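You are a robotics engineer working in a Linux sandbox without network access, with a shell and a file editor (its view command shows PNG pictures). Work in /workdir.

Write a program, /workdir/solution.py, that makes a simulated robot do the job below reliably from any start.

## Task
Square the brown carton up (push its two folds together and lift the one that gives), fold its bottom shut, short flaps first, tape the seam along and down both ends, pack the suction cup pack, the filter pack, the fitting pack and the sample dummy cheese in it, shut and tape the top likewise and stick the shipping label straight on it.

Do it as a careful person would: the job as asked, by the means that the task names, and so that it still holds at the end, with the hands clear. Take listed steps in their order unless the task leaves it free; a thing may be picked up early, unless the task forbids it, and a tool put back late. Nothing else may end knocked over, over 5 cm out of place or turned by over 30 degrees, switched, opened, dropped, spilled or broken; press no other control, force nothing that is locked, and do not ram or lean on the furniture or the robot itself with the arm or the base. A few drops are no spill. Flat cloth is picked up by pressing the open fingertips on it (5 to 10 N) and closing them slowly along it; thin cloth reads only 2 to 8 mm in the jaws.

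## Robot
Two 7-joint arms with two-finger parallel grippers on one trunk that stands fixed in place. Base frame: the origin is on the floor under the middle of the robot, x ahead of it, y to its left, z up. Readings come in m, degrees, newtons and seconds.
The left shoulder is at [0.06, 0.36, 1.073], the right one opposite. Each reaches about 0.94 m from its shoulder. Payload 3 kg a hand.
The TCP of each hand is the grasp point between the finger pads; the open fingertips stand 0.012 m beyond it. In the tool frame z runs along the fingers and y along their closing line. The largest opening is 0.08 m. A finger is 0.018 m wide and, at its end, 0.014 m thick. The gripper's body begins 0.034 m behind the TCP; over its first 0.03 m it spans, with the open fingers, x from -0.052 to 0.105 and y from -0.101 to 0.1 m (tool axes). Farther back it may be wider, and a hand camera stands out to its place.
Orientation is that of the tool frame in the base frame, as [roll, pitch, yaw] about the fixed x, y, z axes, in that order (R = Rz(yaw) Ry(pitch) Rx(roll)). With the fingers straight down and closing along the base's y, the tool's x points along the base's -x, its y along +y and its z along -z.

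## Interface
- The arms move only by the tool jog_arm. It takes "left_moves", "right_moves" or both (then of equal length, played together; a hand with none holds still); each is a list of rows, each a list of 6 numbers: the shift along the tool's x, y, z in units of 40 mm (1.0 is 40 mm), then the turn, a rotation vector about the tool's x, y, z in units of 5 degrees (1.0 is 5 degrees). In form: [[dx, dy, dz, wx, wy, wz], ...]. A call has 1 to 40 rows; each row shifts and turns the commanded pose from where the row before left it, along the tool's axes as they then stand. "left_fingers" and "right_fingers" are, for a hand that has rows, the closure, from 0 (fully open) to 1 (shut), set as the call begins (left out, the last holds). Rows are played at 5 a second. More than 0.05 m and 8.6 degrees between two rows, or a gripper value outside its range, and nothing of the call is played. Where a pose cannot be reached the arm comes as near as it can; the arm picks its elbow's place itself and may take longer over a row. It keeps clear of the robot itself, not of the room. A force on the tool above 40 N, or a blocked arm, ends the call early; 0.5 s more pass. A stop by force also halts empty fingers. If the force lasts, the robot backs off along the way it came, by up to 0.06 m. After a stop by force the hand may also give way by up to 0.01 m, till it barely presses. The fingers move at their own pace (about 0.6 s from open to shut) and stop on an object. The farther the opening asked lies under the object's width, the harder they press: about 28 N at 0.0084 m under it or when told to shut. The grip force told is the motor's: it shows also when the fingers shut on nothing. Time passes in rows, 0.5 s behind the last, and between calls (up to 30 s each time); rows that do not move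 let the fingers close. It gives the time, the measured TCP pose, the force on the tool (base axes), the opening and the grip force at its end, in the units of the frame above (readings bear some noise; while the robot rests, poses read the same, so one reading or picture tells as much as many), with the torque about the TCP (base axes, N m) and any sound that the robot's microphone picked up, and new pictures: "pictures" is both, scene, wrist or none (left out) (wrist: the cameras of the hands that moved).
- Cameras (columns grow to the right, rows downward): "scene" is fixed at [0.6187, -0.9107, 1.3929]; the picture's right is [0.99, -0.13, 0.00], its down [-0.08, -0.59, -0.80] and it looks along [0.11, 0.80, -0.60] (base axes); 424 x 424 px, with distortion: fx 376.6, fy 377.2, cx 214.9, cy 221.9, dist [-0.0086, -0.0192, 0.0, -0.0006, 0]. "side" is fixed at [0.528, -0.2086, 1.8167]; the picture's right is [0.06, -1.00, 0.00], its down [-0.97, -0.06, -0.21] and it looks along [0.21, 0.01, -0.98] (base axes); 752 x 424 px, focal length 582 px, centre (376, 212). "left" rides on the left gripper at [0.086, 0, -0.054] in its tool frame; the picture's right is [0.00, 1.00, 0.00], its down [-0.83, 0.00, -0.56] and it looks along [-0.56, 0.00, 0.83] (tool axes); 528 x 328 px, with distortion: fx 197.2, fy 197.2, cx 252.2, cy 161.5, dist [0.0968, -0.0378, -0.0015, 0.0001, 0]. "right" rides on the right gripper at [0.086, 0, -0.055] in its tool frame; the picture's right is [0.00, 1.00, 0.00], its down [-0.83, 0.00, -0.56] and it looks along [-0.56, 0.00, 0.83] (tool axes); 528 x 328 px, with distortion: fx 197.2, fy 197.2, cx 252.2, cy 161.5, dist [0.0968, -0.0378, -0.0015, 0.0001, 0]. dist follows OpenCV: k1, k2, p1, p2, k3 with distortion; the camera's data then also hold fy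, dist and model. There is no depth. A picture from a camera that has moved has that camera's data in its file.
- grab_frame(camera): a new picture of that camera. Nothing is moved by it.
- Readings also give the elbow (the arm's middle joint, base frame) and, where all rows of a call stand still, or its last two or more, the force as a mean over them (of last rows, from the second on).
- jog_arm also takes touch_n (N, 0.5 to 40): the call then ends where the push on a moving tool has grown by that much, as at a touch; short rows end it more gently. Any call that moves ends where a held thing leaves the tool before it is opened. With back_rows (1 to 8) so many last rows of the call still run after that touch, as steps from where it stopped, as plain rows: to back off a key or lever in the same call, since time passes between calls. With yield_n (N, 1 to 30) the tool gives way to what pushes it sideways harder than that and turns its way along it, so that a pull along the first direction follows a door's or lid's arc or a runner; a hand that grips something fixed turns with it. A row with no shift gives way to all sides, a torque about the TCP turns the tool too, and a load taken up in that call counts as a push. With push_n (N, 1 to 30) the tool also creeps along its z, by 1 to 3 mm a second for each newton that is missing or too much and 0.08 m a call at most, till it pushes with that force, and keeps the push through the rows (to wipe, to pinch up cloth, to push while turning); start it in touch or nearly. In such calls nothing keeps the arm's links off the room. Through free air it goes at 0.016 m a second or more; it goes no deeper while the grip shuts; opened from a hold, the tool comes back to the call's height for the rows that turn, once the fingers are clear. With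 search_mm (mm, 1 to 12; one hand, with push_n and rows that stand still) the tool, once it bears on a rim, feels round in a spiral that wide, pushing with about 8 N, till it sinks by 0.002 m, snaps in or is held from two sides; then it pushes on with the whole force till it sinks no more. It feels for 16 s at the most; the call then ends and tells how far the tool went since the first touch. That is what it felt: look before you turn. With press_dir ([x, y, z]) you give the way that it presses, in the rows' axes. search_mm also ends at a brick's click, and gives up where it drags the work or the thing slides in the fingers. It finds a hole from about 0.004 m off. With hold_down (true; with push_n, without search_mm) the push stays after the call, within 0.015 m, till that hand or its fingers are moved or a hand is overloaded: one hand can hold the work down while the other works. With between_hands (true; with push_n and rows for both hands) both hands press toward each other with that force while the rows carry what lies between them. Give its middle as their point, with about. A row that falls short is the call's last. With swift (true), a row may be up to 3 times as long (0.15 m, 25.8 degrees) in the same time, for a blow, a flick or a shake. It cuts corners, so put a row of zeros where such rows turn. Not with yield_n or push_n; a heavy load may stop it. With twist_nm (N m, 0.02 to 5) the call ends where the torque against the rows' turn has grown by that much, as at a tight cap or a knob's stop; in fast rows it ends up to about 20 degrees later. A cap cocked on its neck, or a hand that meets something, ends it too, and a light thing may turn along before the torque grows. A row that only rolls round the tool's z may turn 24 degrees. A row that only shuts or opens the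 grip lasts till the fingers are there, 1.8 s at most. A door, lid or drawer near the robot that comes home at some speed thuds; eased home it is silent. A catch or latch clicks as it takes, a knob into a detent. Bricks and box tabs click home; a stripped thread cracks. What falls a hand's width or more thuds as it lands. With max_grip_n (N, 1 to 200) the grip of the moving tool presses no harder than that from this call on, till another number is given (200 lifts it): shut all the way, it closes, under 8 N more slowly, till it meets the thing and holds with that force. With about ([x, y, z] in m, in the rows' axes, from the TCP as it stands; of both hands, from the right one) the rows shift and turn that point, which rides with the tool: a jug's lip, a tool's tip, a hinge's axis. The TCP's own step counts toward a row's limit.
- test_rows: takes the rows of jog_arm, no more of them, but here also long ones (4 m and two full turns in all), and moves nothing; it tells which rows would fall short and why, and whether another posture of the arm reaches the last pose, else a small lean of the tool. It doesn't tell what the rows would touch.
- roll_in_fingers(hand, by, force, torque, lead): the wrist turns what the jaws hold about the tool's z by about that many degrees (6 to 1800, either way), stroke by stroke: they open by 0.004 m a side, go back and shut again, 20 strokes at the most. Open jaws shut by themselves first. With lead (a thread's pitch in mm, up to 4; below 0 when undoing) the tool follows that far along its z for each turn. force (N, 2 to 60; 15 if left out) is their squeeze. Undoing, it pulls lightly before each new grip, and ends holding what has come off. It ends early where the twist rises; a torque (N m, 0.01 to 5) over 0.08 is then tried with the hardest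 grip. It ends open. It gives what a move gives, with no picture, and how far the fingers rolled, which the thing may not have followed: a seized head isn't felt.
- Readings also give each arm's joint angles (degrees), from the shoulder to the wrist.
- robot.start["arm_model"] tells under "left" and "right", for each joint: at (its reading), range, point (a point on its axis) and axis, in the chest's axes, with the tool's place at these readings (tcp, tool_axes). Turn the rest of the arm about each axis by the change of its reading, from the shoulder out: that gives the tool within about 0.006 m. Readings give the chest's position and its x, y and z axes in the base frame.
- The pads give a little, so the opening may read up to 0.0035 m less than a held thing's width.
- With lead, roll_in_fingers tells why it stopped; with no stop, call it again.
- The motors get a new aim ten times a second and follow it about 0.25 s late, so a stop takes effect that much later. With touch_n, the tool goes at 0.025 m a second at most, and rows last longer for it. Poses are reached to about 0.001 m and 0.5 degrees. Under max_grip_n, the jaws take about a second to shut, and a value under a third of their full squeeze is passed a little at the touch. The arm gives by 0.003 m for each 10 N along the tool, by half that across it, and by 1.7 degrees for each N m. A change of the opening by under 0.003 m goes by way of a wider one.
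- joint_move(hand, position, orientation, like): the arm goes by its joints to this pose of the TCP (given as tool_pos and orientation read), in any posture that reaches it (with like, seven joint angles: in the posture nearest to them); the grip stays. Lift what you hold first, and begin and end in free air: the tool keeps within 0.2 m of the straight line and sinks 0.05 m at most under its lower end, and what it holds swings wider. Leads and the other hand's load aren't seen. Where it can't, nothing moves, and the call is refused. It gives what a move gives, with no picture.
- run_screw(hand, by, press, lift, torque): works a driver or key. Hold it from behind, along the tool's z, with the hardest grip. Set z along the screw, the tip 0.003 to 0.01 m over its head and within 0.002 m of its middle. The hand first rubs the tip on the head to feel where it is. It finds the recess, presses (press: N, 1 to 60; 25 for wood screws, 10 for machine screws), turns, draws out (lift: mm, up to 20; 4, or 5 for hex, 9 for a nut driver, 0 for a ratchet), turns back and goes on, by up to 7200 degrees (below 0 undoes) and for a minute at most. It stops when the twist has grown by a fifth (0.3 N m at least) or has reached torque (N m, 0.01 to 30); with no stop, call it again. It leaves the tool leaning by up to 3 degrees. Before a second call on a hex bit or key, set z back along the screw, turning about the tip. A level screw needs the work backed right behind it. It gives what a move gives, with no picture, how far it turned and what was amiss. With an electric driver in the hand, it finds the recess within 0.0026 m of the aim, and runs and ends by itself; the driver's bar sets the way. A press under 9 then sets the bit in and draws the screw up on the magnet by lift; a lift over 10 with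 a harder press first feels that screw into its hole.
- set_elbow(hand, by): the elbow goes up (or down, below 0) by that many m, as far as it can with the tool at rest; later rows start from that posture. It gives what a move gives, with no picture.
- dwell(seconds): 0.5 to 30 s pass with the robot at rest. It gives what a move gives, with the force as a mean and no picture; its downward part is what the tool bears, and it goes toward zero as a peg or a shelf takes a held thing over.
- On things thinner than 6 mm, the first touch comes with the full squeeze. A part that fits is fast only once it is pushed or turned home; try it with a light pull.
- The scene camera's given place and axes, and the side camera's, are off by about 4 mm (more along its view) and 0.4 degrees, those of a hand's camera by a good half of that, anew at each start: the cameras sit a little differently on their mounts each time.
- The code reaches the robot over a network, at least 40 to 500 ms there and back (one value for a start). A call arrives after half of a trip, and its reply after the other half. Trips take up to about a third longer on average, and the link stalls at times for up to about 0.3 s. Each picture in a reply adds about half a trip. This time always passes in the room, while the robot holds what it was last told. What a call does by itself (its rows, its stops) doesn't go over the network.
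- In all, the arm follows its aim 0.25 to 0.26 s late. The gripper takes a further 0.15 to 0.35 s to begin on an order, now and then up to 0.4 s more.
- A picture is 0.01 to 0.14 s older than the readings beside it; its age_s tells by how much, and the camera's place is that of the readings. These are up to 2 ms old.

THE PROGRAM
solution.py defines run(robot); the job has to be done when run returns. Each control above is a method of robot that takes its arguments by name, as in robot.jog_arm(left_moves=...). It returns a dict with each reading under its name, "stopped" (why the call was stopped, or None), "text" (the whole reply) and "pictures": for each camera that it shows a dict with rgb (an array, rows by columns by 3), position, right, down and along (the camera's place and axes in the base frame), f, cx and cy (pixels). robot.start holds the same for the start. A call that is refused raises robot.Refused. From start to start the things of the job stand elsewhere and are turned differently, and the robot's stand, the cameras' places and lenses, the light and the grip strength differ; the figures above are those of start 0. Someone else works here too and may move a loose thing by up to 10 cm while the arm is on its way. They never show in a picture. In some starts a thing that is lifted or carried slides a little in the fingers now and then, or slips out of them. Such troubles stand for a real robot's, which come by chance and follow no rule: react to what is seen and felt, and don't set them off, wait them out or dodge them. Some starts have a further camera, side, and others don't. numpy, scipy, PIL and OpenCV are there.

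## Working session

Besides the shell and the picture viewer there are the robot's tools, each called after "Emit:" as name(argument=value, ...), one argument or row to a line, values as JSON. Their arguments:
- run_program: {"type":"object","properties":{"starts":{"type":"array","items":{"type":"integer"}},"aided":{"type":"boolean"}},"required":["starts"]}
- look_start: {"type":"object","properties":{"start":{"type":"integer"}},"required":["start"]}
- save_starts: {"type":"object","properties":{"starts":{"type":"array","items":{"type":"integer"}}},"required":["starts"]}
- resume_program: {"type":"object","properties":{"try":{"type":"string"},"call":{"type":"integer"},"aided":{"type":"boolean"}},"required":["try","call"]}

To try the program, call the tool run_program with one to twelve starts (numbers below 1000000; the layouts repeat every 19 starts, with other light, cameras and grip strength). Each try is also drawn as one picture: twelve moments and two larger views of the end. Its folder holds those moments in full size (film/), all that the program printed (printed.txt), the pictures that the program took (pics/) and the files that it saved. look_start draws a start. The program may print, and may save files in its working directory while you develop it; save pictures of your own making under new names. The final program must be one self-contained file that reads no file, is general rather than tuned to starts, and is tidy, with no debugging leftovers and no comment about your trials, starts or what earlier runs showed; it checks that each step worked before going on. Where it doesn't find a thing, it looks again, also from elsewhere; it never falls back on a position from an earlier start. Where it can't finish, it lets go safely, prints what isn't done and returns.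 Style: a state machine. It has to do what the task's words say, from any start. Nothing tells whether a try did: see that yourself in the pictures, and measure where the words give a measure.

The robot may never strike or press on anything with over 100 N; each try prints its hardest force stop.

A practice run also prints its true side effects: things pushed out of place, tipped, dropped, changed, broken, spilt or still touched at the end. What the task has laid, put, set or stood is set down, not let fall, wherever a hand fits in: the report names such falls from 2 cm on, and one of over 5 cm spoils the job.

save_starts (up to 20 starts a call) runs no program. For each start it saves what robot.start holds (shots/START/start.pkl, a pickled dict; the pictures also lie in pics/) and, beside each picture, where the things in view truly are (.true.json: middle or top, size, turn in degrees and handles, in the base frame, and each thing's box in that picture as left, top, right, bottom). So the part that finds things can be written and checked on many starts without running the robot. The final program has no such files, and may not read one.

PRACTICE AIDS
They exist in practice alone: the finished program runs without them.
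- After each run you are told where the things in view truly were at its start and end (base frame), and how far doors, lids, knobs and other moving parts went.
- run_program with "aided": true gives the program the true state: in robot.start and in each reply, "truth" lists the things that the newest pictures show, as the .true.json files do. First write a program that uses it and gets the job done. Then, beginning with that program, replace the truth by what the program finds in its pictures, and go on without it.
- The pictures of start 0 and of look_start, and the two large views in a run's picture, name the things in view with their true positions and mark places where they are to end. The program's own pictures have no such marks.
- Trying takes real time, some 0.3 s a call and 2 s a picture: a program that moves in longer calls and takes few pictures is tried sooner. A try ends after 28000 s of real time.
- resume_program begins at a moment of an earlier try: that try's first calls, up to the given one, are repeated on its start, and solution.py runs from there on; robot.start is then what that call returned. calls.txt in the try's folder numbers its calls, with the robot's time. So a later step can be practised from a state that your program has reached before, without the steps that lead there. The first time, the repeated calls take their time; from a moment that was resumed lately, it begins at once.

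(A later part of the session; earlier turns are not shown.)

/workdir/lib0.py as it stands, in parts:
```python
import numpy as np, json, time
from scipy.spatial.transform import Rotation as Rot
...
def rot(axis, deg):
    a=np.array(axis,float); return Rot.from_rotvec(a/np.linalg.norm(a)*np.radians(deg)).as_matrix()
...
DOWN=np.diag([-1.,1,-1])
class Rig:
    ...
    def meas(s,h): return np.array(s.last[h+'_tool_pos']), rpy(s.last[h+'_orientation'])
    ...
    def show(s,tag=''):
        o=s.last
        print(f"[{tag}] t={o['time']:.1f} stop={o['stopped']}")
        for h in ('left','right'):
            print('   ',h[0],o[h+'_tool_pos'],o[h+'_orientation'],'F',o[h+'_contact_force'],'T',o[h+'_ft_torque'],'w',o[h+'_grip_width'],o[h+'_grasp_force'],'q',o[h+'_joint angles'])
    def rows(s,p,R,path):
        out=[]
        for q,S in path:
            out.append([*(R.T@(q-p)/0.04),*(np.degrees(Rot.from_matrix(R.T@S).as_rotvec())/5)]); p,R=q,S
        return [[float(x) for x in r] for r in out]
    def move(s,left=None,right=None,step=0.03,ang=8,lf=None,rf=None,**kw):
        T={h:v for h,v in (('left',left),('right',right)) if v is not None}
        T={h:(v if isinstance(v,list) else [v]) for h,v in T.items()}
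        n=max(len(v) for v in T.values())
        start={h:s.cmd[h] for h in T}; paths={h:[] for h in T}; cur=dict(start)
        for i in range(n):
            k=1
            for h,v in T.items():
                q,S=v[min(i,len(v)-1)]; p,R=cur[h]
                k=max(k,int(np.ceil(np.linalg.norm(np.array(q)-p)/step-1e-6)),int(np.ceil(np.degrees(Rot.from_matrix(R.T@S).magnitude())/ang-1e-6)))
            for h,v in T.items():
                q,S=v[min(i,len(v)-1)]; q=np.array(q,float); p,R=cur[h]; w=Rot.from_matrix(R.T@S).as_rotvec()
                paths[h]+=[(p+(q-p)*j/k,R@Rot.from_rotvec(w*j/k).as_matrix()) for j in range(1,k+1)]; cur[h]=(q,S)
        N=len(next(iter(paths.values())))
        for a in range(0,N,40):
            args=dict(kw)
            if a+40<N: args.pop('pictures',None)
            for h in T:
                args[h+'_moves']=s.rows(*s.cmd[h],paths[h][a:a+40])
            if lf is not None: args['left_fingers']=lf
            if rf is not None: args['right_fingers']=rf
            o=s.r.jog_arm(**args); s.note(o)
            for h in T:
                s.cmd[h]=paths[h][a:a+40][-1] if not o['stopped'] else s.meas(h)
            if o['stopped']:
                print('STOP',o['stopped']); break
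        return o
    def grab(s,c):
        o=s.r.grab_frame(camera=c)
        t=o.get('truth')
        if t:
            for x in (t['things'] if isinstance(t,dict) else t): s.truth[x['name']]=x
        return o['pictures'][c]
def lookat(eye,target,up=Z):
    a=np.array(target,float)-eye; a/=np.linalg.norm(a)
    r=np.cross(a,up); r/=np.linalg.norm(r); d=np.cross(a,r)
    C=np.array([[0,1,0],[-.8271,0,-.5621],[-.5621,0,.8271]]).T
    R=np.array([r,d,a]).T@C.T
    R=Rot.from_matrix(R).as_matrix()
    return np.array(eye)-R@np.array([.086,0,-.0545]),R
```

View /workdir/v/a.png

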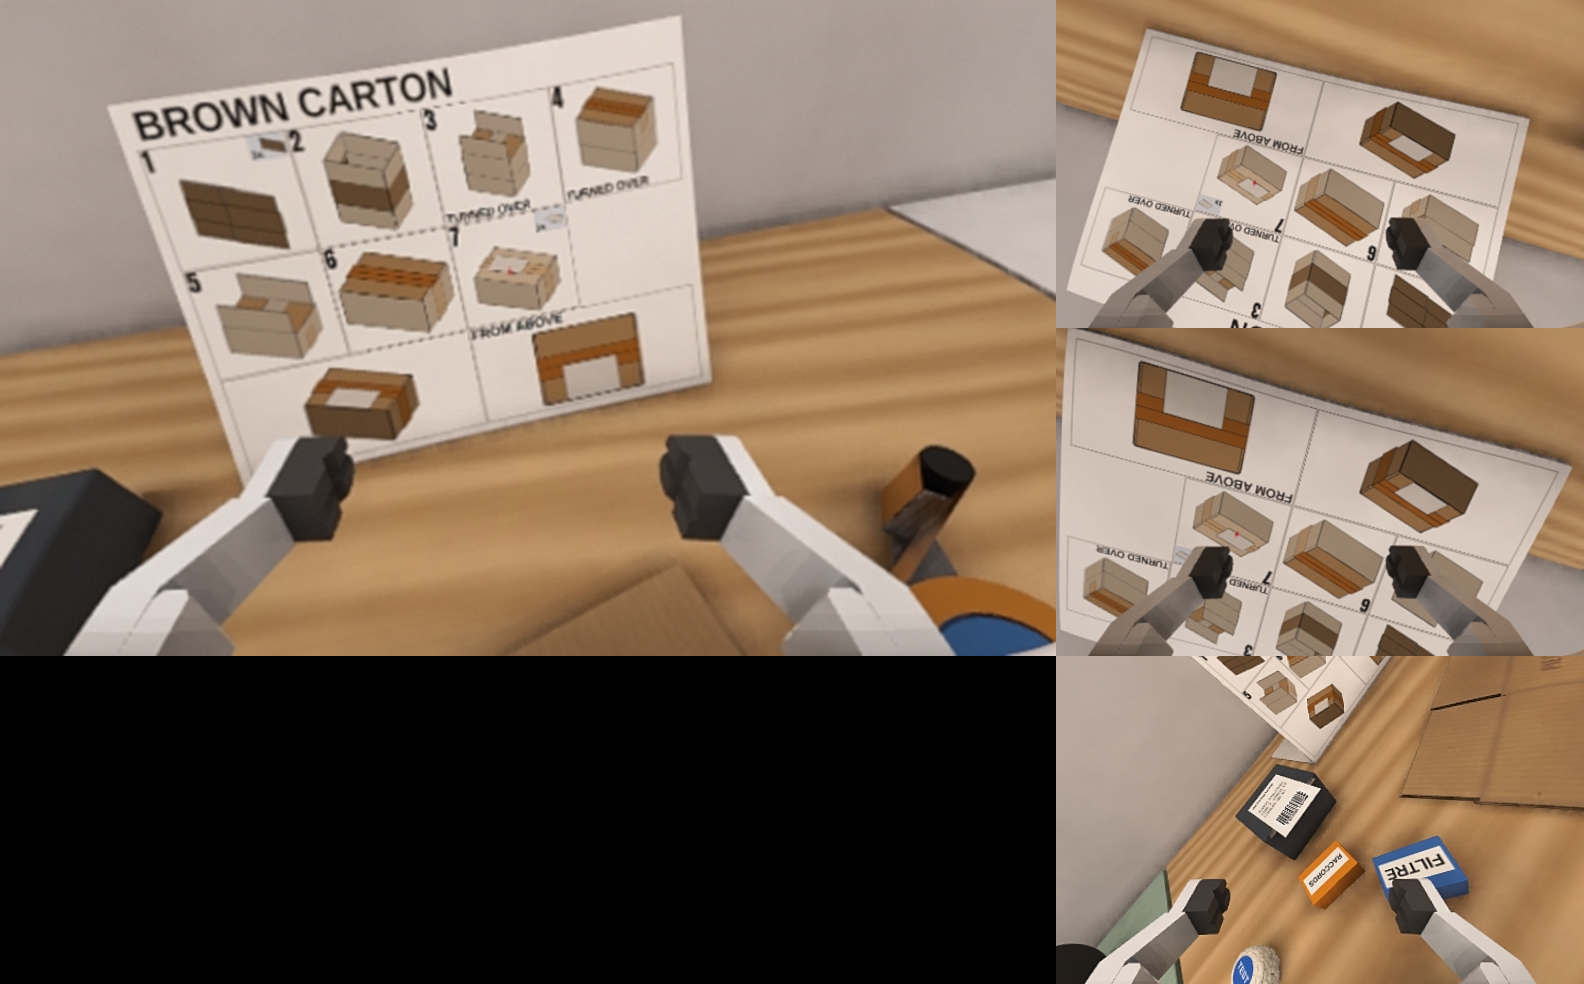

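```bash
cd /workdir; python3 - <<'EOF'
s=open('lib0.py').read()
s=s.replace("def lookat(eye,target,up=Z):","def lookat(eye,target,up=-Z):")
s=s.replace("import numpy as np, json, time","""import numpy as np, json, time, builtins
_LOG=open('log.txt','w')
def print(*a,**k): builtins.print(*a,**k,file=_LOG,flush=True)""")
s=s.replace("            if o['stopped']:\n","            for l in o['text'].split('\\n'):\n                if not l.startswith(('time','left_','right_','chest')) and 'joints allow' not in l: print('   >>',l)\n            if o['stopped']:\n")
open('lib0.py','w').write(s)
EOF
cat > mont.py <<'EOF'
import sys,glob
from PIL import Image, ImageDraw
# usage: mont.py out cols scale files...
out,cols,sc=sys.argv[1],int(sys.argv[2]),float(sys.argv[3]); fs=sys.argv[4:]
ims=[]
for f in fs:
    crop=None
    if '@' in f: f,c=f.split('@'); crop=tuple(map(int,c.split(',')))
    im=Image.open(f).convert('RGB')
    if f.endswith(('left.png','right.png')) and crop is None: im=im.rotate(180)
    if crop: im=im.crop(crop)
    im=im.resize((int(im.width*sc),int(im.height*sc)),Image.LANCZOS)
    ImageDraw.Draw(im).text((3,3),f.split('/')[-1][:-4],fill=(255,255,0)); ims.append(im)
w=max(i.width for i in ims); h=max(i.height for i in ims)
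W=Image.new('RGB',(w*min(cols,len(ims)),h*((len(ims)+cols-1)//cols)))
for i,im in enumerate(ims): W.paste(im,((i%cols)*w,(i//cols)*h))
W.save(out); print(W.size)
EOF
cat > e1.py <<'EOF'
def run(robot):
    g=Rig(robot)
    g.move(right=(np.array([.7,-.5,.98]),DOWN))
    o=g.move(right=lookat(np.array([.70,-.56,.96]),[.73,-.56,.76],up=-X),pictures='wrist'); g.show('gun')
    o=g.move(right=lookat(np.array([.79,-.60,.915]),[.83,-.60,.76],up=-X),pictures='wrist'); g.show('gun')
    o=g.move(right=lookat(np.array([.76,-.47,.89]),[.82,-.60,.77]),pictures='wrist'); g.show('gun')
    g.move(right=(np.array([.75,-.55,.95]),DOWN))
    o=g.move(right=lookat(np.array([.72,-.70,.88]),[.82,-.59,.77]),pictures='wrist'); g.show('gun')
    o=g.move(left=lookat(np.array([.74,.06,.90]),[.85,.017,.83]),pictures='wrist'); g.show('label')
    o=g.move(left=lookat(np.array([.76,.16,.87]),[.85,.017,.82]),pictures='wrist'); g.show('label')
    for n in ('blue tape gun','leaflet','label feeder','shipping label'): print(g.truth[n])
EOF
cat lib0.py e1.py > solution.py
```

```text
(no output)
```

Emit:
run_program(
  starts=[0],
  aided=true,
)

```text
start 0: the program crashed; ended at 19 s after 8 calls; force stops 0; side effects: none; picture: runs/004_start0/film.png
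truly, at the start (base frame, m): brown carton middle [0.667, -0.21, 0.742], turned -76.0 degrees; suction cup pack middle [0.607, 0.105, 0.758], turned -22.0 degrees; brown carton inside top [0.627, -0.22, 0.818], turned -76.0 degrees; filter pack middle [0.691, 0.004, 0.76], turned 52.0 degrees; fitting pack middle [0.772, 0.056, 0.754], turned 77.0 degrees; sample dummy cheese middle [0.779, 0.196, 0.758], turned -177.0 degrees; shipping label middle [0.872, 0.017, 0.815], turned -88.0 degrees; brown carton front bottom flap middle [0.584, -0.231, 0.742], turned to 0.0 degrees (shut 90.0, open 0.0); brown carton left bottom flap middle [0.58, -0.201, 0.748], turned to 0.0 degrees (shut 90.0, open 0.0); brown carton back bottom flap middle [0.62, -0.376, 0.751], turned to 0.0 degrees (shut 90.0, open 0.0); brown carton right bottom flap middle [0.631, -0.405, 0.744], turned to -0.0 degrees (shut 90.0, open 0.0); brown carton left wall middle [0.66, -0.181, 0.748], turned to 2.0 degrees (shut 90.0, open 0.0); brown carton back wall middle [0.704, -0.355, 0.751], turned to 178.0 degrees (shut 90.0, open 0.0); brown carton left top flap middle [0.74, -0.161, 0.748], turned to 0.0 degrees (shut 90.0, open 0.0); brown carton front top flap middle [0.751, -0.189, 0.742], turned to 0.0 degrees (shut 90.0, open 0.0); brown carton back top flap middle [0.788, -0.334, 0.751], turned to 0.0 degrees (shut 90.0, open 0.0)
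truly, at the end (base frame, m): brown carton middle [0.667, -0.21, 0.742], turned -76.0 degrees; suction cup pack middle [0.607, 0.105, 0.758], turned -22.0 degrees; brown carton inside top [0.627, -0.22, 0.818], turned -76.0 degrees; filter pack middle [0.691, 0.004, 0.76], turned 52.0 degrees; fitting pack middle [0.772, 0.056, 0.754], turned 77.0 degrees; sample dummy cheese middle [0.779, 0.196, 0.758], turned -177.0 degrees; shipping label middle [0.872, 0.017, 0.815], turned -88.0 degrees; label feeder middle [0.898, 0.017, 0.777], turned -88.0 degrees; blue tape gun middle [0.722, -0.538, 0.769], turned 1.0 degrees; brown carton right bottom flap middle [0.631, -0.405, 0.744], turned to -0.0 degrees (shut 90.0, open 0.0); brown carton right wall middle [0.711, -0.385, 0.744], turned to 2.0 degrees (shut 90.0, open 0.0); brown carton back bottom flap middle [0.62, -0.376, 0.751], turned to 0.0 degrees (shut 90.0, open 0.0); brown carton back wall middle [0.704, -0.355, 0.751], turned to 178.0 degrees (shut 90.0, open 0.0); brown carton left top flap middle [0.74, -0.161, 0.748], turned to 0.0 degrees (shut 90.0, open 0.0); brown carton front top flap middle [0.751, -0.189, 0.742], turned to 0.0 degrees (shut 90.0, open 0.0); brown carton back top flap middle [0.788, -0.334, 0.751], turned to 0.0 degrees (shut 90.0, open 0.0)
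truly, parts that move: brown carton front bottom flap turns from 90 (shut) to 0 (open) degrees: 0 at the start, 0 to 0 on the way, 0 at the end; brown carton left bottom flap turns from 90 (shut) to 0 (open) degrees: 0 at the start, 0 to 0 on the way, 0 at the end; brown carton back bottom flap turns from 90 (shut) to 0 (open) degrees: 0 at the start, 0 to 0 on the way, 0 at the end; brown carton right bottom flap turns from 90 (shut) to 0 (open) degrees: -0 at the start, -0 to -0 on the way, -0 at the end; brown carton left wall turns from 90 (shut) to 0 (open) degrees: 2 at the start, 2 to 2 on the way, 2 at the end; brown carton back wall turns from 90 (shut) to 0 (open) degrees: 178 at the start, 178 to 178 on the way, 178 at the end; brown carton left top flap turns from 90 (shut) to 0 (open) degrees: 0 at the start, 0 to 0 on the way, 0 at the end; brown carton front top flap turns from 90 (shut) to 0 (open) degrees: 0 at the start, 0 to 0 on the way, 0 at the end
Traceback (most recent call last):
  File "solution.py", line 85, in run
    for n in ('blue tape gun','leaflet','label feeder','shipping label'): print(g.truth[n])
                                                                                ~~~~~~~^^^
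KeyError: 'leaflet'
```

```bash
cd /workdir; R=$(ls -d runs/* | tail -1); grep -v '^    l' $R/log.txt; python3 mont.py v/a.png 2 1.5 $(ls $R/pics/*.png | grep -v 000_)
```

```text
   >> right hand out of reach, approached as far as the arm can: row 5 (row 5: the arm is stretched; short by 0.009 m and 2.0 degrees)
[gun] t=4.7 stop=None
    r [0.7505, -0.5569, 0.8812] [-179.8, -24.0, 179.9] F [-0.2, 0.4, 0.7] T [0.01, 0.01, -0.01] w 0.0801 0.1 q [-12.7, 75.4, -5.8, 22.1, -0.8, 105.7, -15.3]
   >> right hand out of reach, approached as far as the arm can: row 1 (row 1: the arm is stretched; short by 0.027 m and 1.0 degrees)
[gun] t=5.7 stop=None
    r [0.7505, -0.5576, 0.8805] [-179.8, -24.1, 179.9] F [-0.4, -0.8, -1.2] T [-0.01, 0.02, 0.0] w 0.0801 0.0 q [-12.5, 72.8, -5.8, 27.0, -0.8, 103.5, -15.3]
[gun] t=8.5 stop=None
    r [0.7002, -0.5158, 0.908] [-176.2, 14.1, 115.7] F [0.8, 0.0, 0.4] T [0.0, -0.01, 0.04] w 0.0801 0.0 q [14.1, 30.9, -27.7, 106.8, 0.1, 40.1, 55.2]
[gun] t=13.1 stop=None
    r [0.6891, -0.5836, 0.9071] [176.7, 16.6, -132.8] F [0.4, 0.5, 0.7] T [-0.02, 0.0, -0.01] w 0.0801 0.0 q [-22.0, 30.6, -0.8, 101.3, 23.4, 47.9, -86.1]
[label] t=16.6 stop=None
    r [0.6889, -0.5831, 0.9068] [176.8, 16.6, -133.1] F [-0.2, -0.3, -0.2] T [-0.02, -0.02, 0.01] w 0.0801 0.1 q [-21.9, 30.5, -0.8, 101.6, 23.4, 47.6, -85.8]
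[label] t=18.7 stop=None
    r [0.6891, -0.5827, 0.9065] [176.7, 16.6, -133.1] F [0.0, 0.7, 0.4] T [0.02, 0.0, -0.02] w 0.0801 0.0 q [-21.9, 30.5, -0.8, 101.5, 23.4, 47.6, -85.8]
{'name': 'blue tape gun', 'centre': [0.722, -0.538, 0.769], 'size': [0.307, 0.125, 0.058], 'yaw': 1.0, 'tilt': 0, 'foot_top_z': [0.74, 0.798], 'handles': [[0.629, -0.557, 0.769]]}
(1584, 1476)
```

View /workdir/v/a.png

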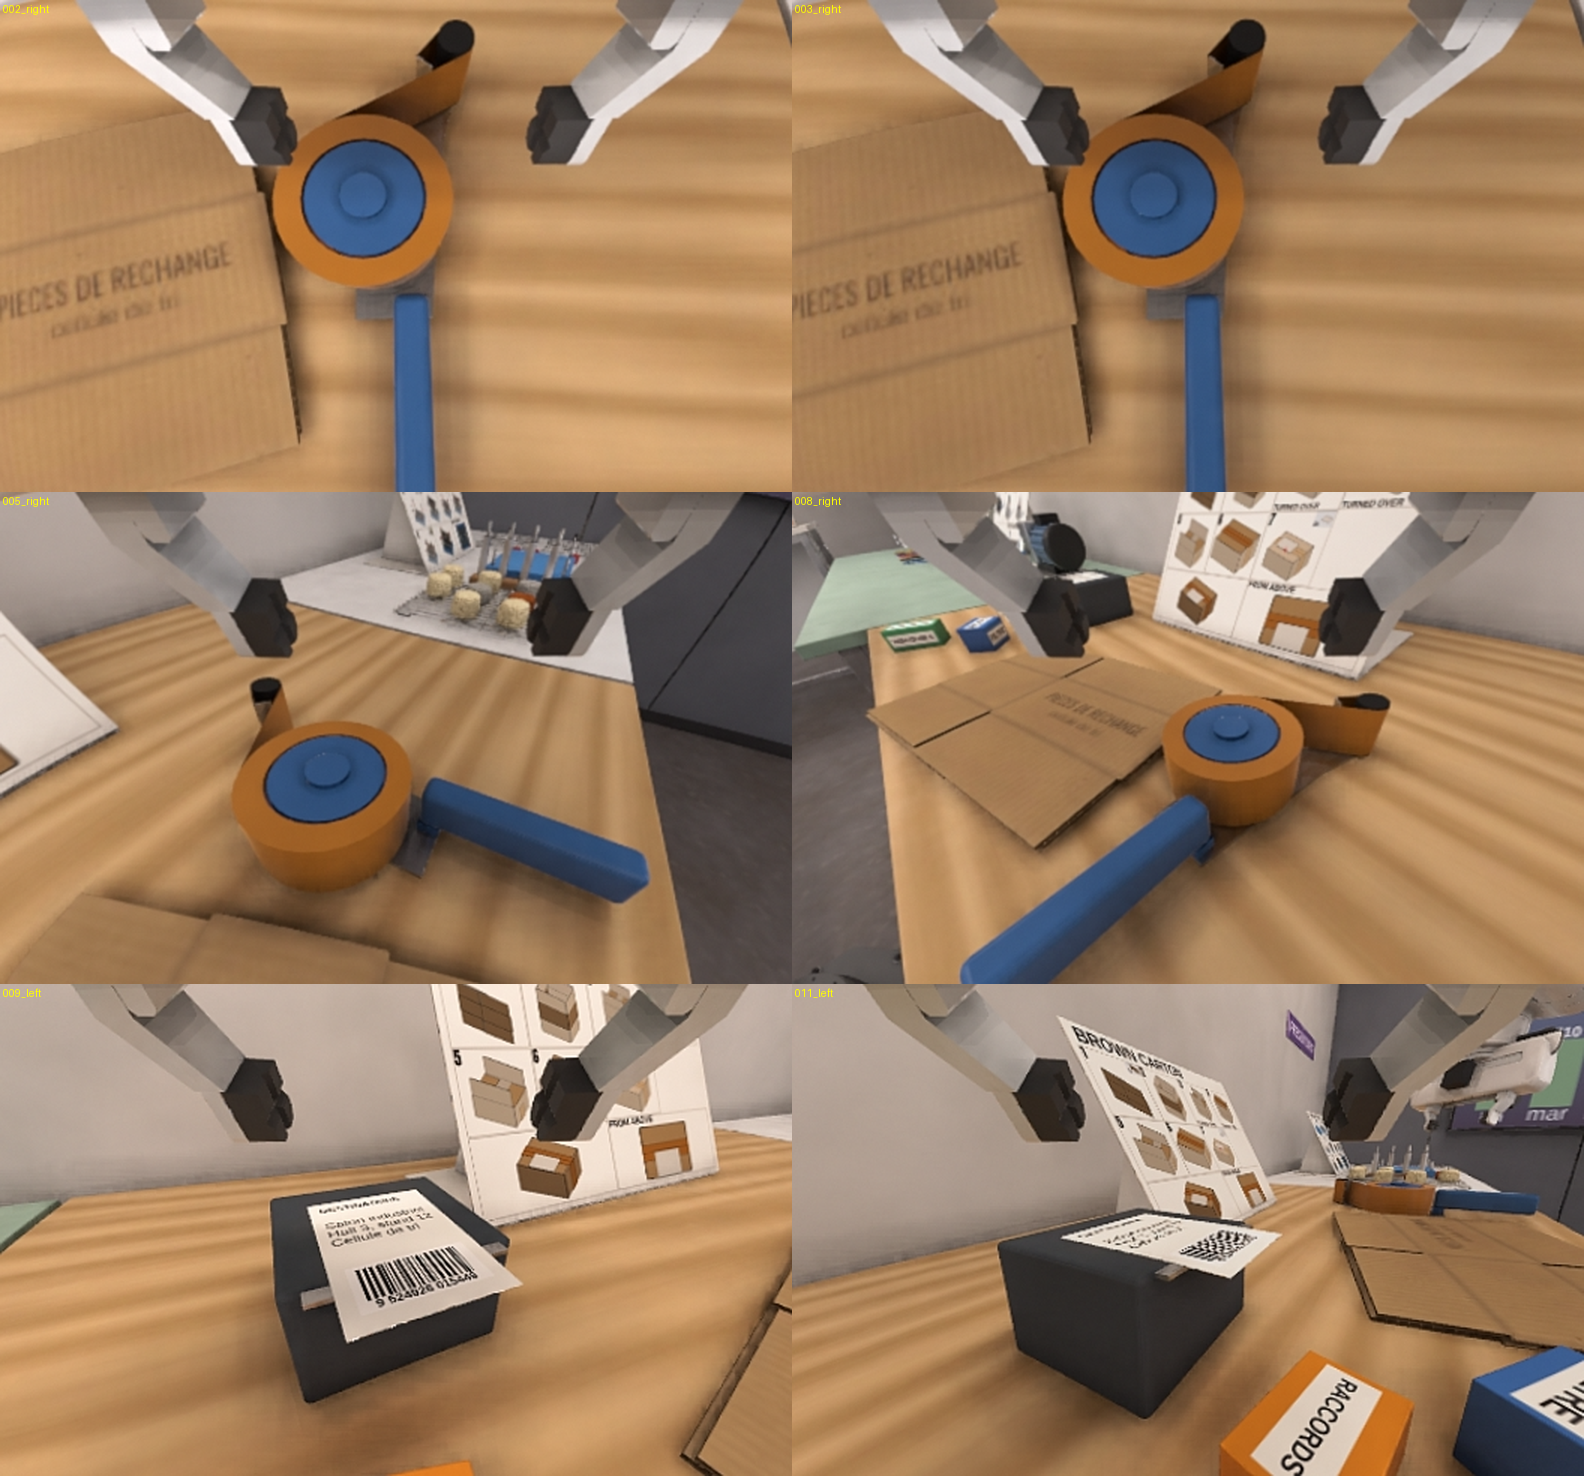

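```bash
cd /workdir; cat > e1.py <<'EOF'
def run(robot):
    g=Rig(robot)
    R0=rot(Z,1)@DOWN
    hp=np.array([0.629,-0.557,0.769])+0.035*rot(Z,1)@X
    g.move(right=[(hp+[0,0,.1],R0),(hp,R0)],pictures='wrist'); g.show('at')
    g.move(right=[(hp,R0)]*6,rf=1,pictures='wrist'); g.show('grip')
    g.move(right=[(hp+[0,0,.12],R0)]*3,step=.02,pictures='wrist'); g.show('lift'); print(g.truth['blue tape gun'])
    p=np.array([.55,-.3,.92])
    g.move(right=(p,rot(Z,45)@DOWN),pictures='wrist'); print(g.truth['blue tape gun'])
    head=p+rot(Z,45)@np.array([.2,0,0])
    g.move(left=lookat(head+[-.12,.10,.06],head+[0,0,.03]),pictures='wrist'); g.show('l1')
    g.move(left=lookat(head+[-.03,.12,.05],head+[0,0,.02]),pictures='wrist'); g.show('l2')
    g.move(left=lookat(head+[-.03,.06,.17],head+[0,0,.02],up=Y),pictures='wrist'); g.show('l2')
    print(g.truth['blue tape gun'])
    g.move(left=(np.array([.5,.25,1.05]),DOWN))
    R1=rot(Y,-90)@DOWN
    R1=rot(X,0)@np.array([[0,0,1.],[0,-1,0],[1,0,0]]).T
    print(robot.test_rows(right_moves=g.rows(*g.cmd['right'],[(np.array([.62,-.3,1.1]),R1)]))['text'])
EOF
cat lib0.py e1.py > solution.py
```

```text
(no output)
```

Emit:
run_program(
  starts=[0],
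  aided=true,
)

```text
start 0: the program ran to its end; ended at 23 s after 9 calls; force stops 0; side effects: sp gun is still touched; picture: runs/005_start0/film.png
truly, at the start (base frame, m): brown carton middle [0.667, -0.21, 0.742], turned -76.0 degrees; suction cup pack middle [0.607, 0.105, 0.758], turned -22.0 degrees; brown carton inside top [0.627, -0.22, 0.818], turned -76.0 degrees; filter pack middle [0.691, 0.004, 0.76], turned 52.0 degrees; fitting pack middle [0.772, 0.056, 0.754], turned 77.0 degrees; sample dummy cheese middle [0.779, 0.196, 0.758], turned -177.0 degrees; shipping label middle [0.872, 0.017, 0.815], turned -88.0 degrees; brown carton front bottom flap middle [0.584, -0.231, 0.742], turned to 0.0 degrees (shut 90.0, open 0.0); brown carton left bottom flap middle [0.58, -0.201, 0.748], turned to 0.0 degrees (shut 90.0, open 0.0); brown carton back bottom flap middle [0.62, -0.376, 0.751], turned to 0.0 degrees (shut 90.0, open 0.0); brown carton right bottom flap middle [0.631, -0.405, 0.744], turned to -0.0 degrees (shut 90.0, open 0.0); brown carton left wall middle [0.66, -0.181, 0.748], turned to 2.0 degrees (shut 90.0, open 0.0); brown carton back wall middle [0.704, -0.355, 0.751], turned to 178.0 degrees (shut 90.0, open 0.0); brown carton left top flap middle [0.74, -0.161, 0.748], turned to 0.0 degrees (shut 90.0, open 0.0); brown carton front top flap middle [0.751, -0.189, 0.742], turned to 0.0 degrees (shut 90.0, open 0.0); brown carton back top flap middle [0.788, -0.334, 0.751], turned to 0.0 degrees (shut 90.0, open 0.0)
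truly, at the end (base frame, m): suction cup pack middle [0.607, 0.105, 0.758], turned -22.0 degrees; brown carton inside top [0.627, -0.22, 0.818], turned -76.0 degrees; filter pack middle [0.691, 0.004, 0.76], turned 52.0 degrees; fitting pack middle [0.772, 0.056, 0.754], turned 77.0 degrees; sample dummy cheese middle [0.779, 0.196, 0.758], turned -177.0 degrees; shipping label middle [0.872, 0.017, 0.815], turned -88.0 degrees; blue tape gun middle [0.573, -0.253, 0.886], turned 45.0 degrees; brown carton front bottom flap middle [0.584, -0.231, 0.742], turned to 0.0 degrees (shut 90.0, open 0.0); brown carton back bottom flap middle [0.62, -0.376, 0.751], turned to 0.0 degrees (shut 90.0, open 0.0); brown carton left bottom flap middle [0.58, -0.201, 0.748], turned to 0.0 degrees (shut 90.0, open 0.0); brown carton right bottom flap middle [0.631, -0.405, 0.744], turned to -0.0 degrees (shut 90.0, open 0.0); brown carton back wall middle [0.704, -0.355, 0.751], turned to 178.0 degrees (shut 90.0, open 0.0); brown carton left wall middle [0.66, -0.181, 0.748], turned to 2.0 degrees (shut 90.0, open 0.0); brown carton right wall middle [0.711, -0.385, 0.744], turned to 2.0 degrees (shut 90.0, open 0.0); brown carton front top flap middle [0.751, -0.189, 0.742], turned to 0.0 degrees (shut 90.0, open 0.0); brown carton left top flap middle [0.74, -0.161, 0.748], turned to 0.0 degrees (shut 90.0, open 0.0)
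truly, parts that move: brown carton front bottom flap turns from 90 (shut) to 0 (open) degrees: 0 at the start, 0 to 0 on the way, 0 at the end; brown carton left bottom flap turns from 90 (shut) to 0 (open) degrees: 0 at the start, 0 to 0 on the way, 0 at the end; brown carton back bottom flap turns from 90 (shut) to 0 (open) degrees: 0 at the start, 0 to 0 on the way, 0 at the end; brown carton right bottom flap turns from 90 (shut) to 0 (open) degrees: -0 at the start, -0 to -0 on the way, -0 at the end; brown carton left wall turns from 90 (shut) to 0 (open) degrees: 2 at the start, 2 to 2 on the way, 2 at the end; brown carton back wall turns from 90 (shut) to 0 (open) degrees: 178 at the start, 178 to 178 on the way, 178 at the end; brown carton left top flap turns from 90 (shut) to 0 (open) degrees: 0 at the start, 0 to 0 on the way, 0 at the end; brown carton front top flap turns from 90 (shut) to 0 (open) degrees: 0 at the start, 0 to 0 on the way, 0 at the end
```

```bash
cd /workdir; R=$(ls -d runs/* | tail -1); grep -v '^    l' $R/log.txt; python3 mont.py v/a.png 2 1.5 $(ls $R/pics/*.png | grep -v 000_ | tail -6)
```

```text
[at] t=3.6 stop=None
    r [0.6635, -0.5585, 0.7678] [179.8, 0.0, -179.3] F [-1.5, 0.7, 0.9] T [0.02, 0.04, 0.01] w 0.0801 0.2 q [-14.2, 41.8, -4.0, 105.8, 5.3, 32.7, -22.4]
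[grip] t=6.3 stop=None
    r [0.6635, -0.5583, 0.7677] [180.0, 0.0, -178.9] F [-0.4, 0.7, 2.4] T [0.19, 0.12, 0.09] w 0.0221 28.0 q [-14.2, 41.7, -4.0, 105.9, 5.1, 32.6, -22.6]
[lift] t=8.8 stop=None
    r [0.6638, -0.5569, 0.8882] [179.9, -0.3, -179.0] F [0.8, 0.6, -4.3] T [-0.08, 0.29, 0.01] w 0.0221 27.9 q [-13.2, 28.1, -5.2, 107.8, 3.4, 44.6, -21.3]
{'name': 'blue tape gun', 'centre': [0.713, -0.539, 0.857], 'size': [0.307, 0.125, 0.058], 'yaw': 1.0, 'tilt': 33, 'foot_top_z': [0.75, 0.964], 'handles': [[0.635, -0.557, 0.907]]}
{'name': 'blue tape gun', 'centre': [0.572, -0.253, 0.886], 'size': [0.307, 0.125, 0.058], 'yaw': 45.0, 'tilt': 33, 'foot_top_z': [0.778, 0.994], 'handles': [[0.529, -0.321, 0.937]]}
[l1] t=14.6 stop=None
    r [0.5495, -0.3002, 0.9177] [-179.7, -0.1, -135.2] F [0.4, 0.5, -3.4] T [-0.27, 0.14, 0.0] w 0.0217 28.2 q [-1.5, 4.6, 8.4, 138.3, -1.6, 37.0, -36.6]
[l2] t=16.5 stop=None
    r [0.5497, -0.3003, 0.9175] [-179.7, -0.1, -135.2] F [0.4, 0.8, -3.5] T [-0.29, 0.18, 0.0] w 0.0217 27.8 q [-1.5, 4.7, 8.4, 138.3, -1.6, 37.0, -36.6]
   >> left hand out of reach, approached as far as the arm can: row 8 (row 8: the arm is stretched; short by 0.006 m and 7.0 degrees)
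[l2] t=19.0 stop=None
    r [0.5497, -0.3003, 0.9176] [-179.7, -0.1, -135.2] F [0.7, -0.7, -4.4] T [-0.29, 0.15, 0.02] w 0.0217 28.0 q [-1.5, 4.7, 8.4, 138.3, -1.6, 37.0, -36.6]
{'name': 'blue tape gun', 'centre': [0.573, -0.253, 0.886], 'size': [0.307, 0.125, 0.058], 'yaw': 45.0, 'tilt': 33, 'foot_top_z': [0.778, 0.994], 'handles': [[0.529, -0.321, 0.937]]}
right hand would fall short: row 1 (row 1: joint 5 at its end (1 is at the shoulder); short by 0.006 m and 4.0 degrees; no clear posture reaches the last pose from here; it does with the tool turned by [0.0, 0.0, 15.0] degrees about the base axes)
(1584, 1476)
```

View /workdir/v/a.png

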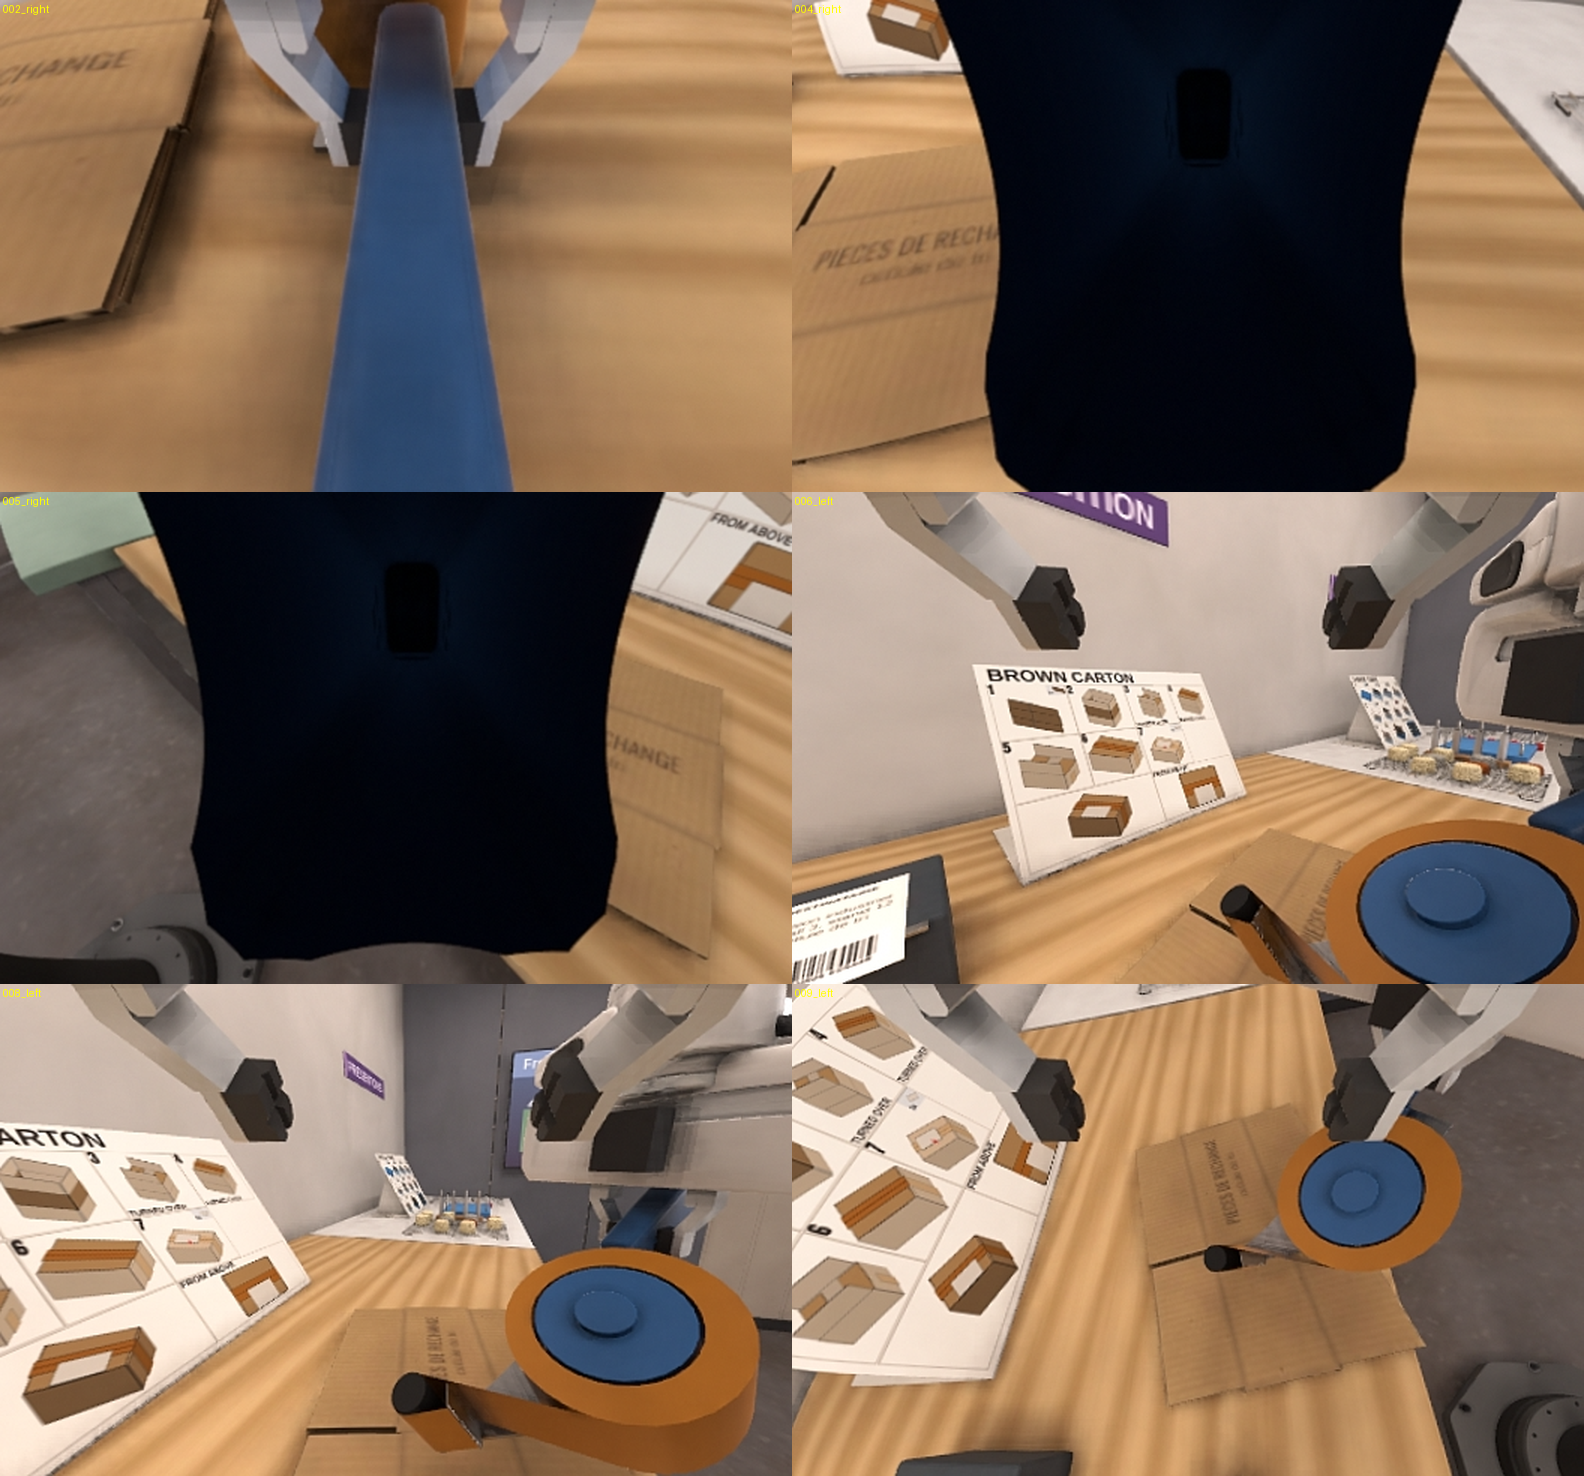

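```bash
cd /workdir; cat >> lib0.py <<'EOF'
def brief(g,tag,h=('left','right')):
    o=g.last
    print(f"[{tag}] t={o['time']:.1f}",*[f"{k[0]}:{o[k+'_tool_pos']} F{o[k+'_contact_force']} w{o[k+'_grip_width']}" for k in h])
def angles(g,cam='scene'):
    g.truth={k:v for k,v in g.truth.items() if 'carton' not in k}
    g.grab(cam)
    c=g.truth.get('brown carton',{})
    print('    truth',c.get('centre'),c.get('yaw'),c.get('tilt'),{''.join(w[:2] for w in k.split()[2:]):v['now'] for k,v in g.truth.items() if 'now' in v})
def zaxis(z,xhint):
    z=np.array(z,float); z/=np.linalg.norm(z); x=np.array(xhint,float); x-=z*(x@z); x/=np.linalg.norm(x)
    return np.array([x,np.cross(z,x),z]).T
EOF
cat > e1.py <<'EOF'
def run(robot):
    g=Rig(robot)
    c=g.truth['brown carton']; u=rot(Z,c['yaw'])@X; v=np.cross(Z,u); c0=np.array(c['centre']); c0[2]=.74
    P=lambda a,b,z: c0+a*u+b*v+z*Z
    RL=rot(v,-20)@zaxis(-Z,-u); RR=zaxis(-Z,u)
    if RL[:,2]@u<0: RL=rot(v,20)@zaxis(-Z,-u)
    pl=P(-.105-.019,0,.016); pr=P(.255+.022,0,.014)
    g.move(left=[(pl+.12*Z,RL),(pl,RL)],right=[(pr+.12*Z,RR),(pr,RR)],lf=.4,rf=.4); g.show('at')
    g.move(right=(P(.24,0,.014),RR),step=.003,touch_n=8,pictures='both'); brief(g,'touch'); angles(g)
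    p0=g.meas('right')[0]; u0=(p0-c0)@u
    for th in (5,10,15,20,30,40,50,60):
        t=np.radians(th)
        g.move(right=[(P(u0-.001-.152*(1-np.cos(t+.03)),0,.014+.152*np.sin(t)),RR)]*3,step=.01); brief(g,th); angles(g)
    g.grab('side'); g.grab('left'); g.grab('right')
    p=g.cmd['right'][0]
    for k in range(3):
        p=p+.02*u
        g.move(right=[(p,RR)]*3,step=.01); brief(g,'back'); angles(g)
    robot.dwell(seconds=5); angles(g)
EOF
cat lib0.py e1.py > solution.py
```

```text
(no output)
```

Emit:
run_program(
  starts=[2],
  aided=true,
)

```text
start 2: the program ran to its end; ended at 38 s after 30 calls; force stops 0; side effects: none; picture: runs/006_start2/film.png
truly, at the start (base frame, m): brown carton middle [0.665, -0.135, 0.742], turned -91.0 degrees; suction cup pack middle [0.629, 0.198, 0.758], turned 148.0 degrees; brown carton inside top [0.623, -0.134, 0.818], turned -91.0 degrees; filter pack middle [0.646, 0.057, 0.76], turned 95.0 degrees; fitting pack middle [0.74, 0.186, 0.754], turned 160.0 degrees; sample dummy cheese middle [0.776, 0.021, 0.758], turned -95.0 degrees; shipping label middle [0.87, 0.115, 0.815], turned -90.0 degrees; brown carton back bottom flap middle [0.576, -0.283, 0.751], turned to 0.0 degrees (shut 90.0, open 0.0); brown carton right bottom flap middle [0.579, -0.313, 0.744], turned to -0.0 degrees (shut 90.0, open 0.0); brown carton front bottom flap middle [0.579, -0.133, 0.742], turned to 0.0 degrees (shut 90.0, open 0.0); brown carton left bottom flap middle [0.584, -0.103, 0.748], turned to 0.0 degrees (shut 90.0, open 0.0); brown carton back wall middle [0.662, -0.285, 0.751], turned to 178.0 degrees (shut 90.0, open 0.0); brown carton right wall middle [0.662, -0.315, 0.744], turned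 to 2.0 degrees (shut 90.0, open 0.0); brown carton left wall middle [0.666, -0.105, 0.748], turned to 2.0 degrees (shut 90.0, open 0.0); brown carton back top flap middle [0.749, -0.287, 0.751], turned to 0.0 degrees (shut 90.0, open 0.0); brown carton right top flap middle [0.744, -0.317, 0.744], turned to -0.0 degrees (shut 90.0, open 0.0)
truly, at the end (base frame, m): brown carton middle [0.665, -0.122, 0.742], turned -91.0 degrees; suction cup pack middle [0.629, 0.198, 0.758], turned 148.0 degrees; brown carton inside top [0.623, -0.121, 0.818], turned -91.0 degrees; filter pack middle [0.646, 0.056, 0.76], turned 94.0 degrees; fitting pack middle [0.74, 0.186, 0.754], turned 160.0 degrees; sample dummy cheese middle [0.776, 0.021, 0.758], turned -95.0 degrees; shipping label middle [0.87, 0.115, 0.815], turned -90.0 degrees; brown carton left wall middle [0.666, -0.092, 0.748], turned to 2.0 degrees (shut 90.0, open 0.0); brown carton left top flap middle [0.748, -0.093, 0.748], turned to 0.0 degrees (shut 90.0, open 0.0); brown carton left bottom flap middle [0.583, -0.09, 0.748], turned to 0.0 degrees (shut 90.0, open 0.0); brown carton front top flap middle [0.752, -0.123, 0.742], turned to 0.1 degrees (shut 90.0, open 0.0); brown carton front bottom flap middle [0.579, -0.12, 0.742], turned to -0.0 degrees (shut 90.0, open 0.0); brown carton right wall middle [0.662, -0.302, 0.744], turned to 2.0 degrees (shut 90.0, open 0.0); brown carton back wall middle [0.663, -0.272, 0.751], turned to 178.0 degrees (shut 90.0, open 0.0); brown carton right bottom flap middle [0.58, -0.3, 0.744], turned to -0.0 degrees (shut 90.0, open 0.0); brown carton right top flap middle [0.745, -0.303, 0.744], turned to 0.1 degrees (shut 90.0, open 0.0)
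truly, parts that move: brown carton back bottom flap turns from 90 (shut) to 0 (open) degrees: 0 at the start, 0 to 0 on the way, 0 at the end; brown carton right bottom flap turns from 90 (shut) to 0 (open) degrees: -0 at the start, -0 to -0 on the way, -0 at the end; brown carton front bottom flap turns from 90 (shut) to 0 (open) degrees: 0 at the start, 0 to 0 on the way, -0 at the end; brown carton left bottom flap turns from 90 (shut) to 0 (open) degrees: 0 at the start, 0 to 0 on the way, 0 at the end; brown carton back wall turns from 90 (shut) to 0 (open) degrees: 178 at the start, 178 to 178 on the way, 178 at the end; brown carton right wall turns from 90 (shut) to 0 (open) degrees: 2 at the start, 2 to 2 on the way, 2 at the end; brown carton left wall turns from 90 (shut) to 0 (open) degrees: 2 at the start, 2 to 2 on the way, 2 at the end; brown carton back top flap turns from 90 (shut) to 0 (open) degrees: 0 at the start, 0 to 0 on the way, 0 at the end
```

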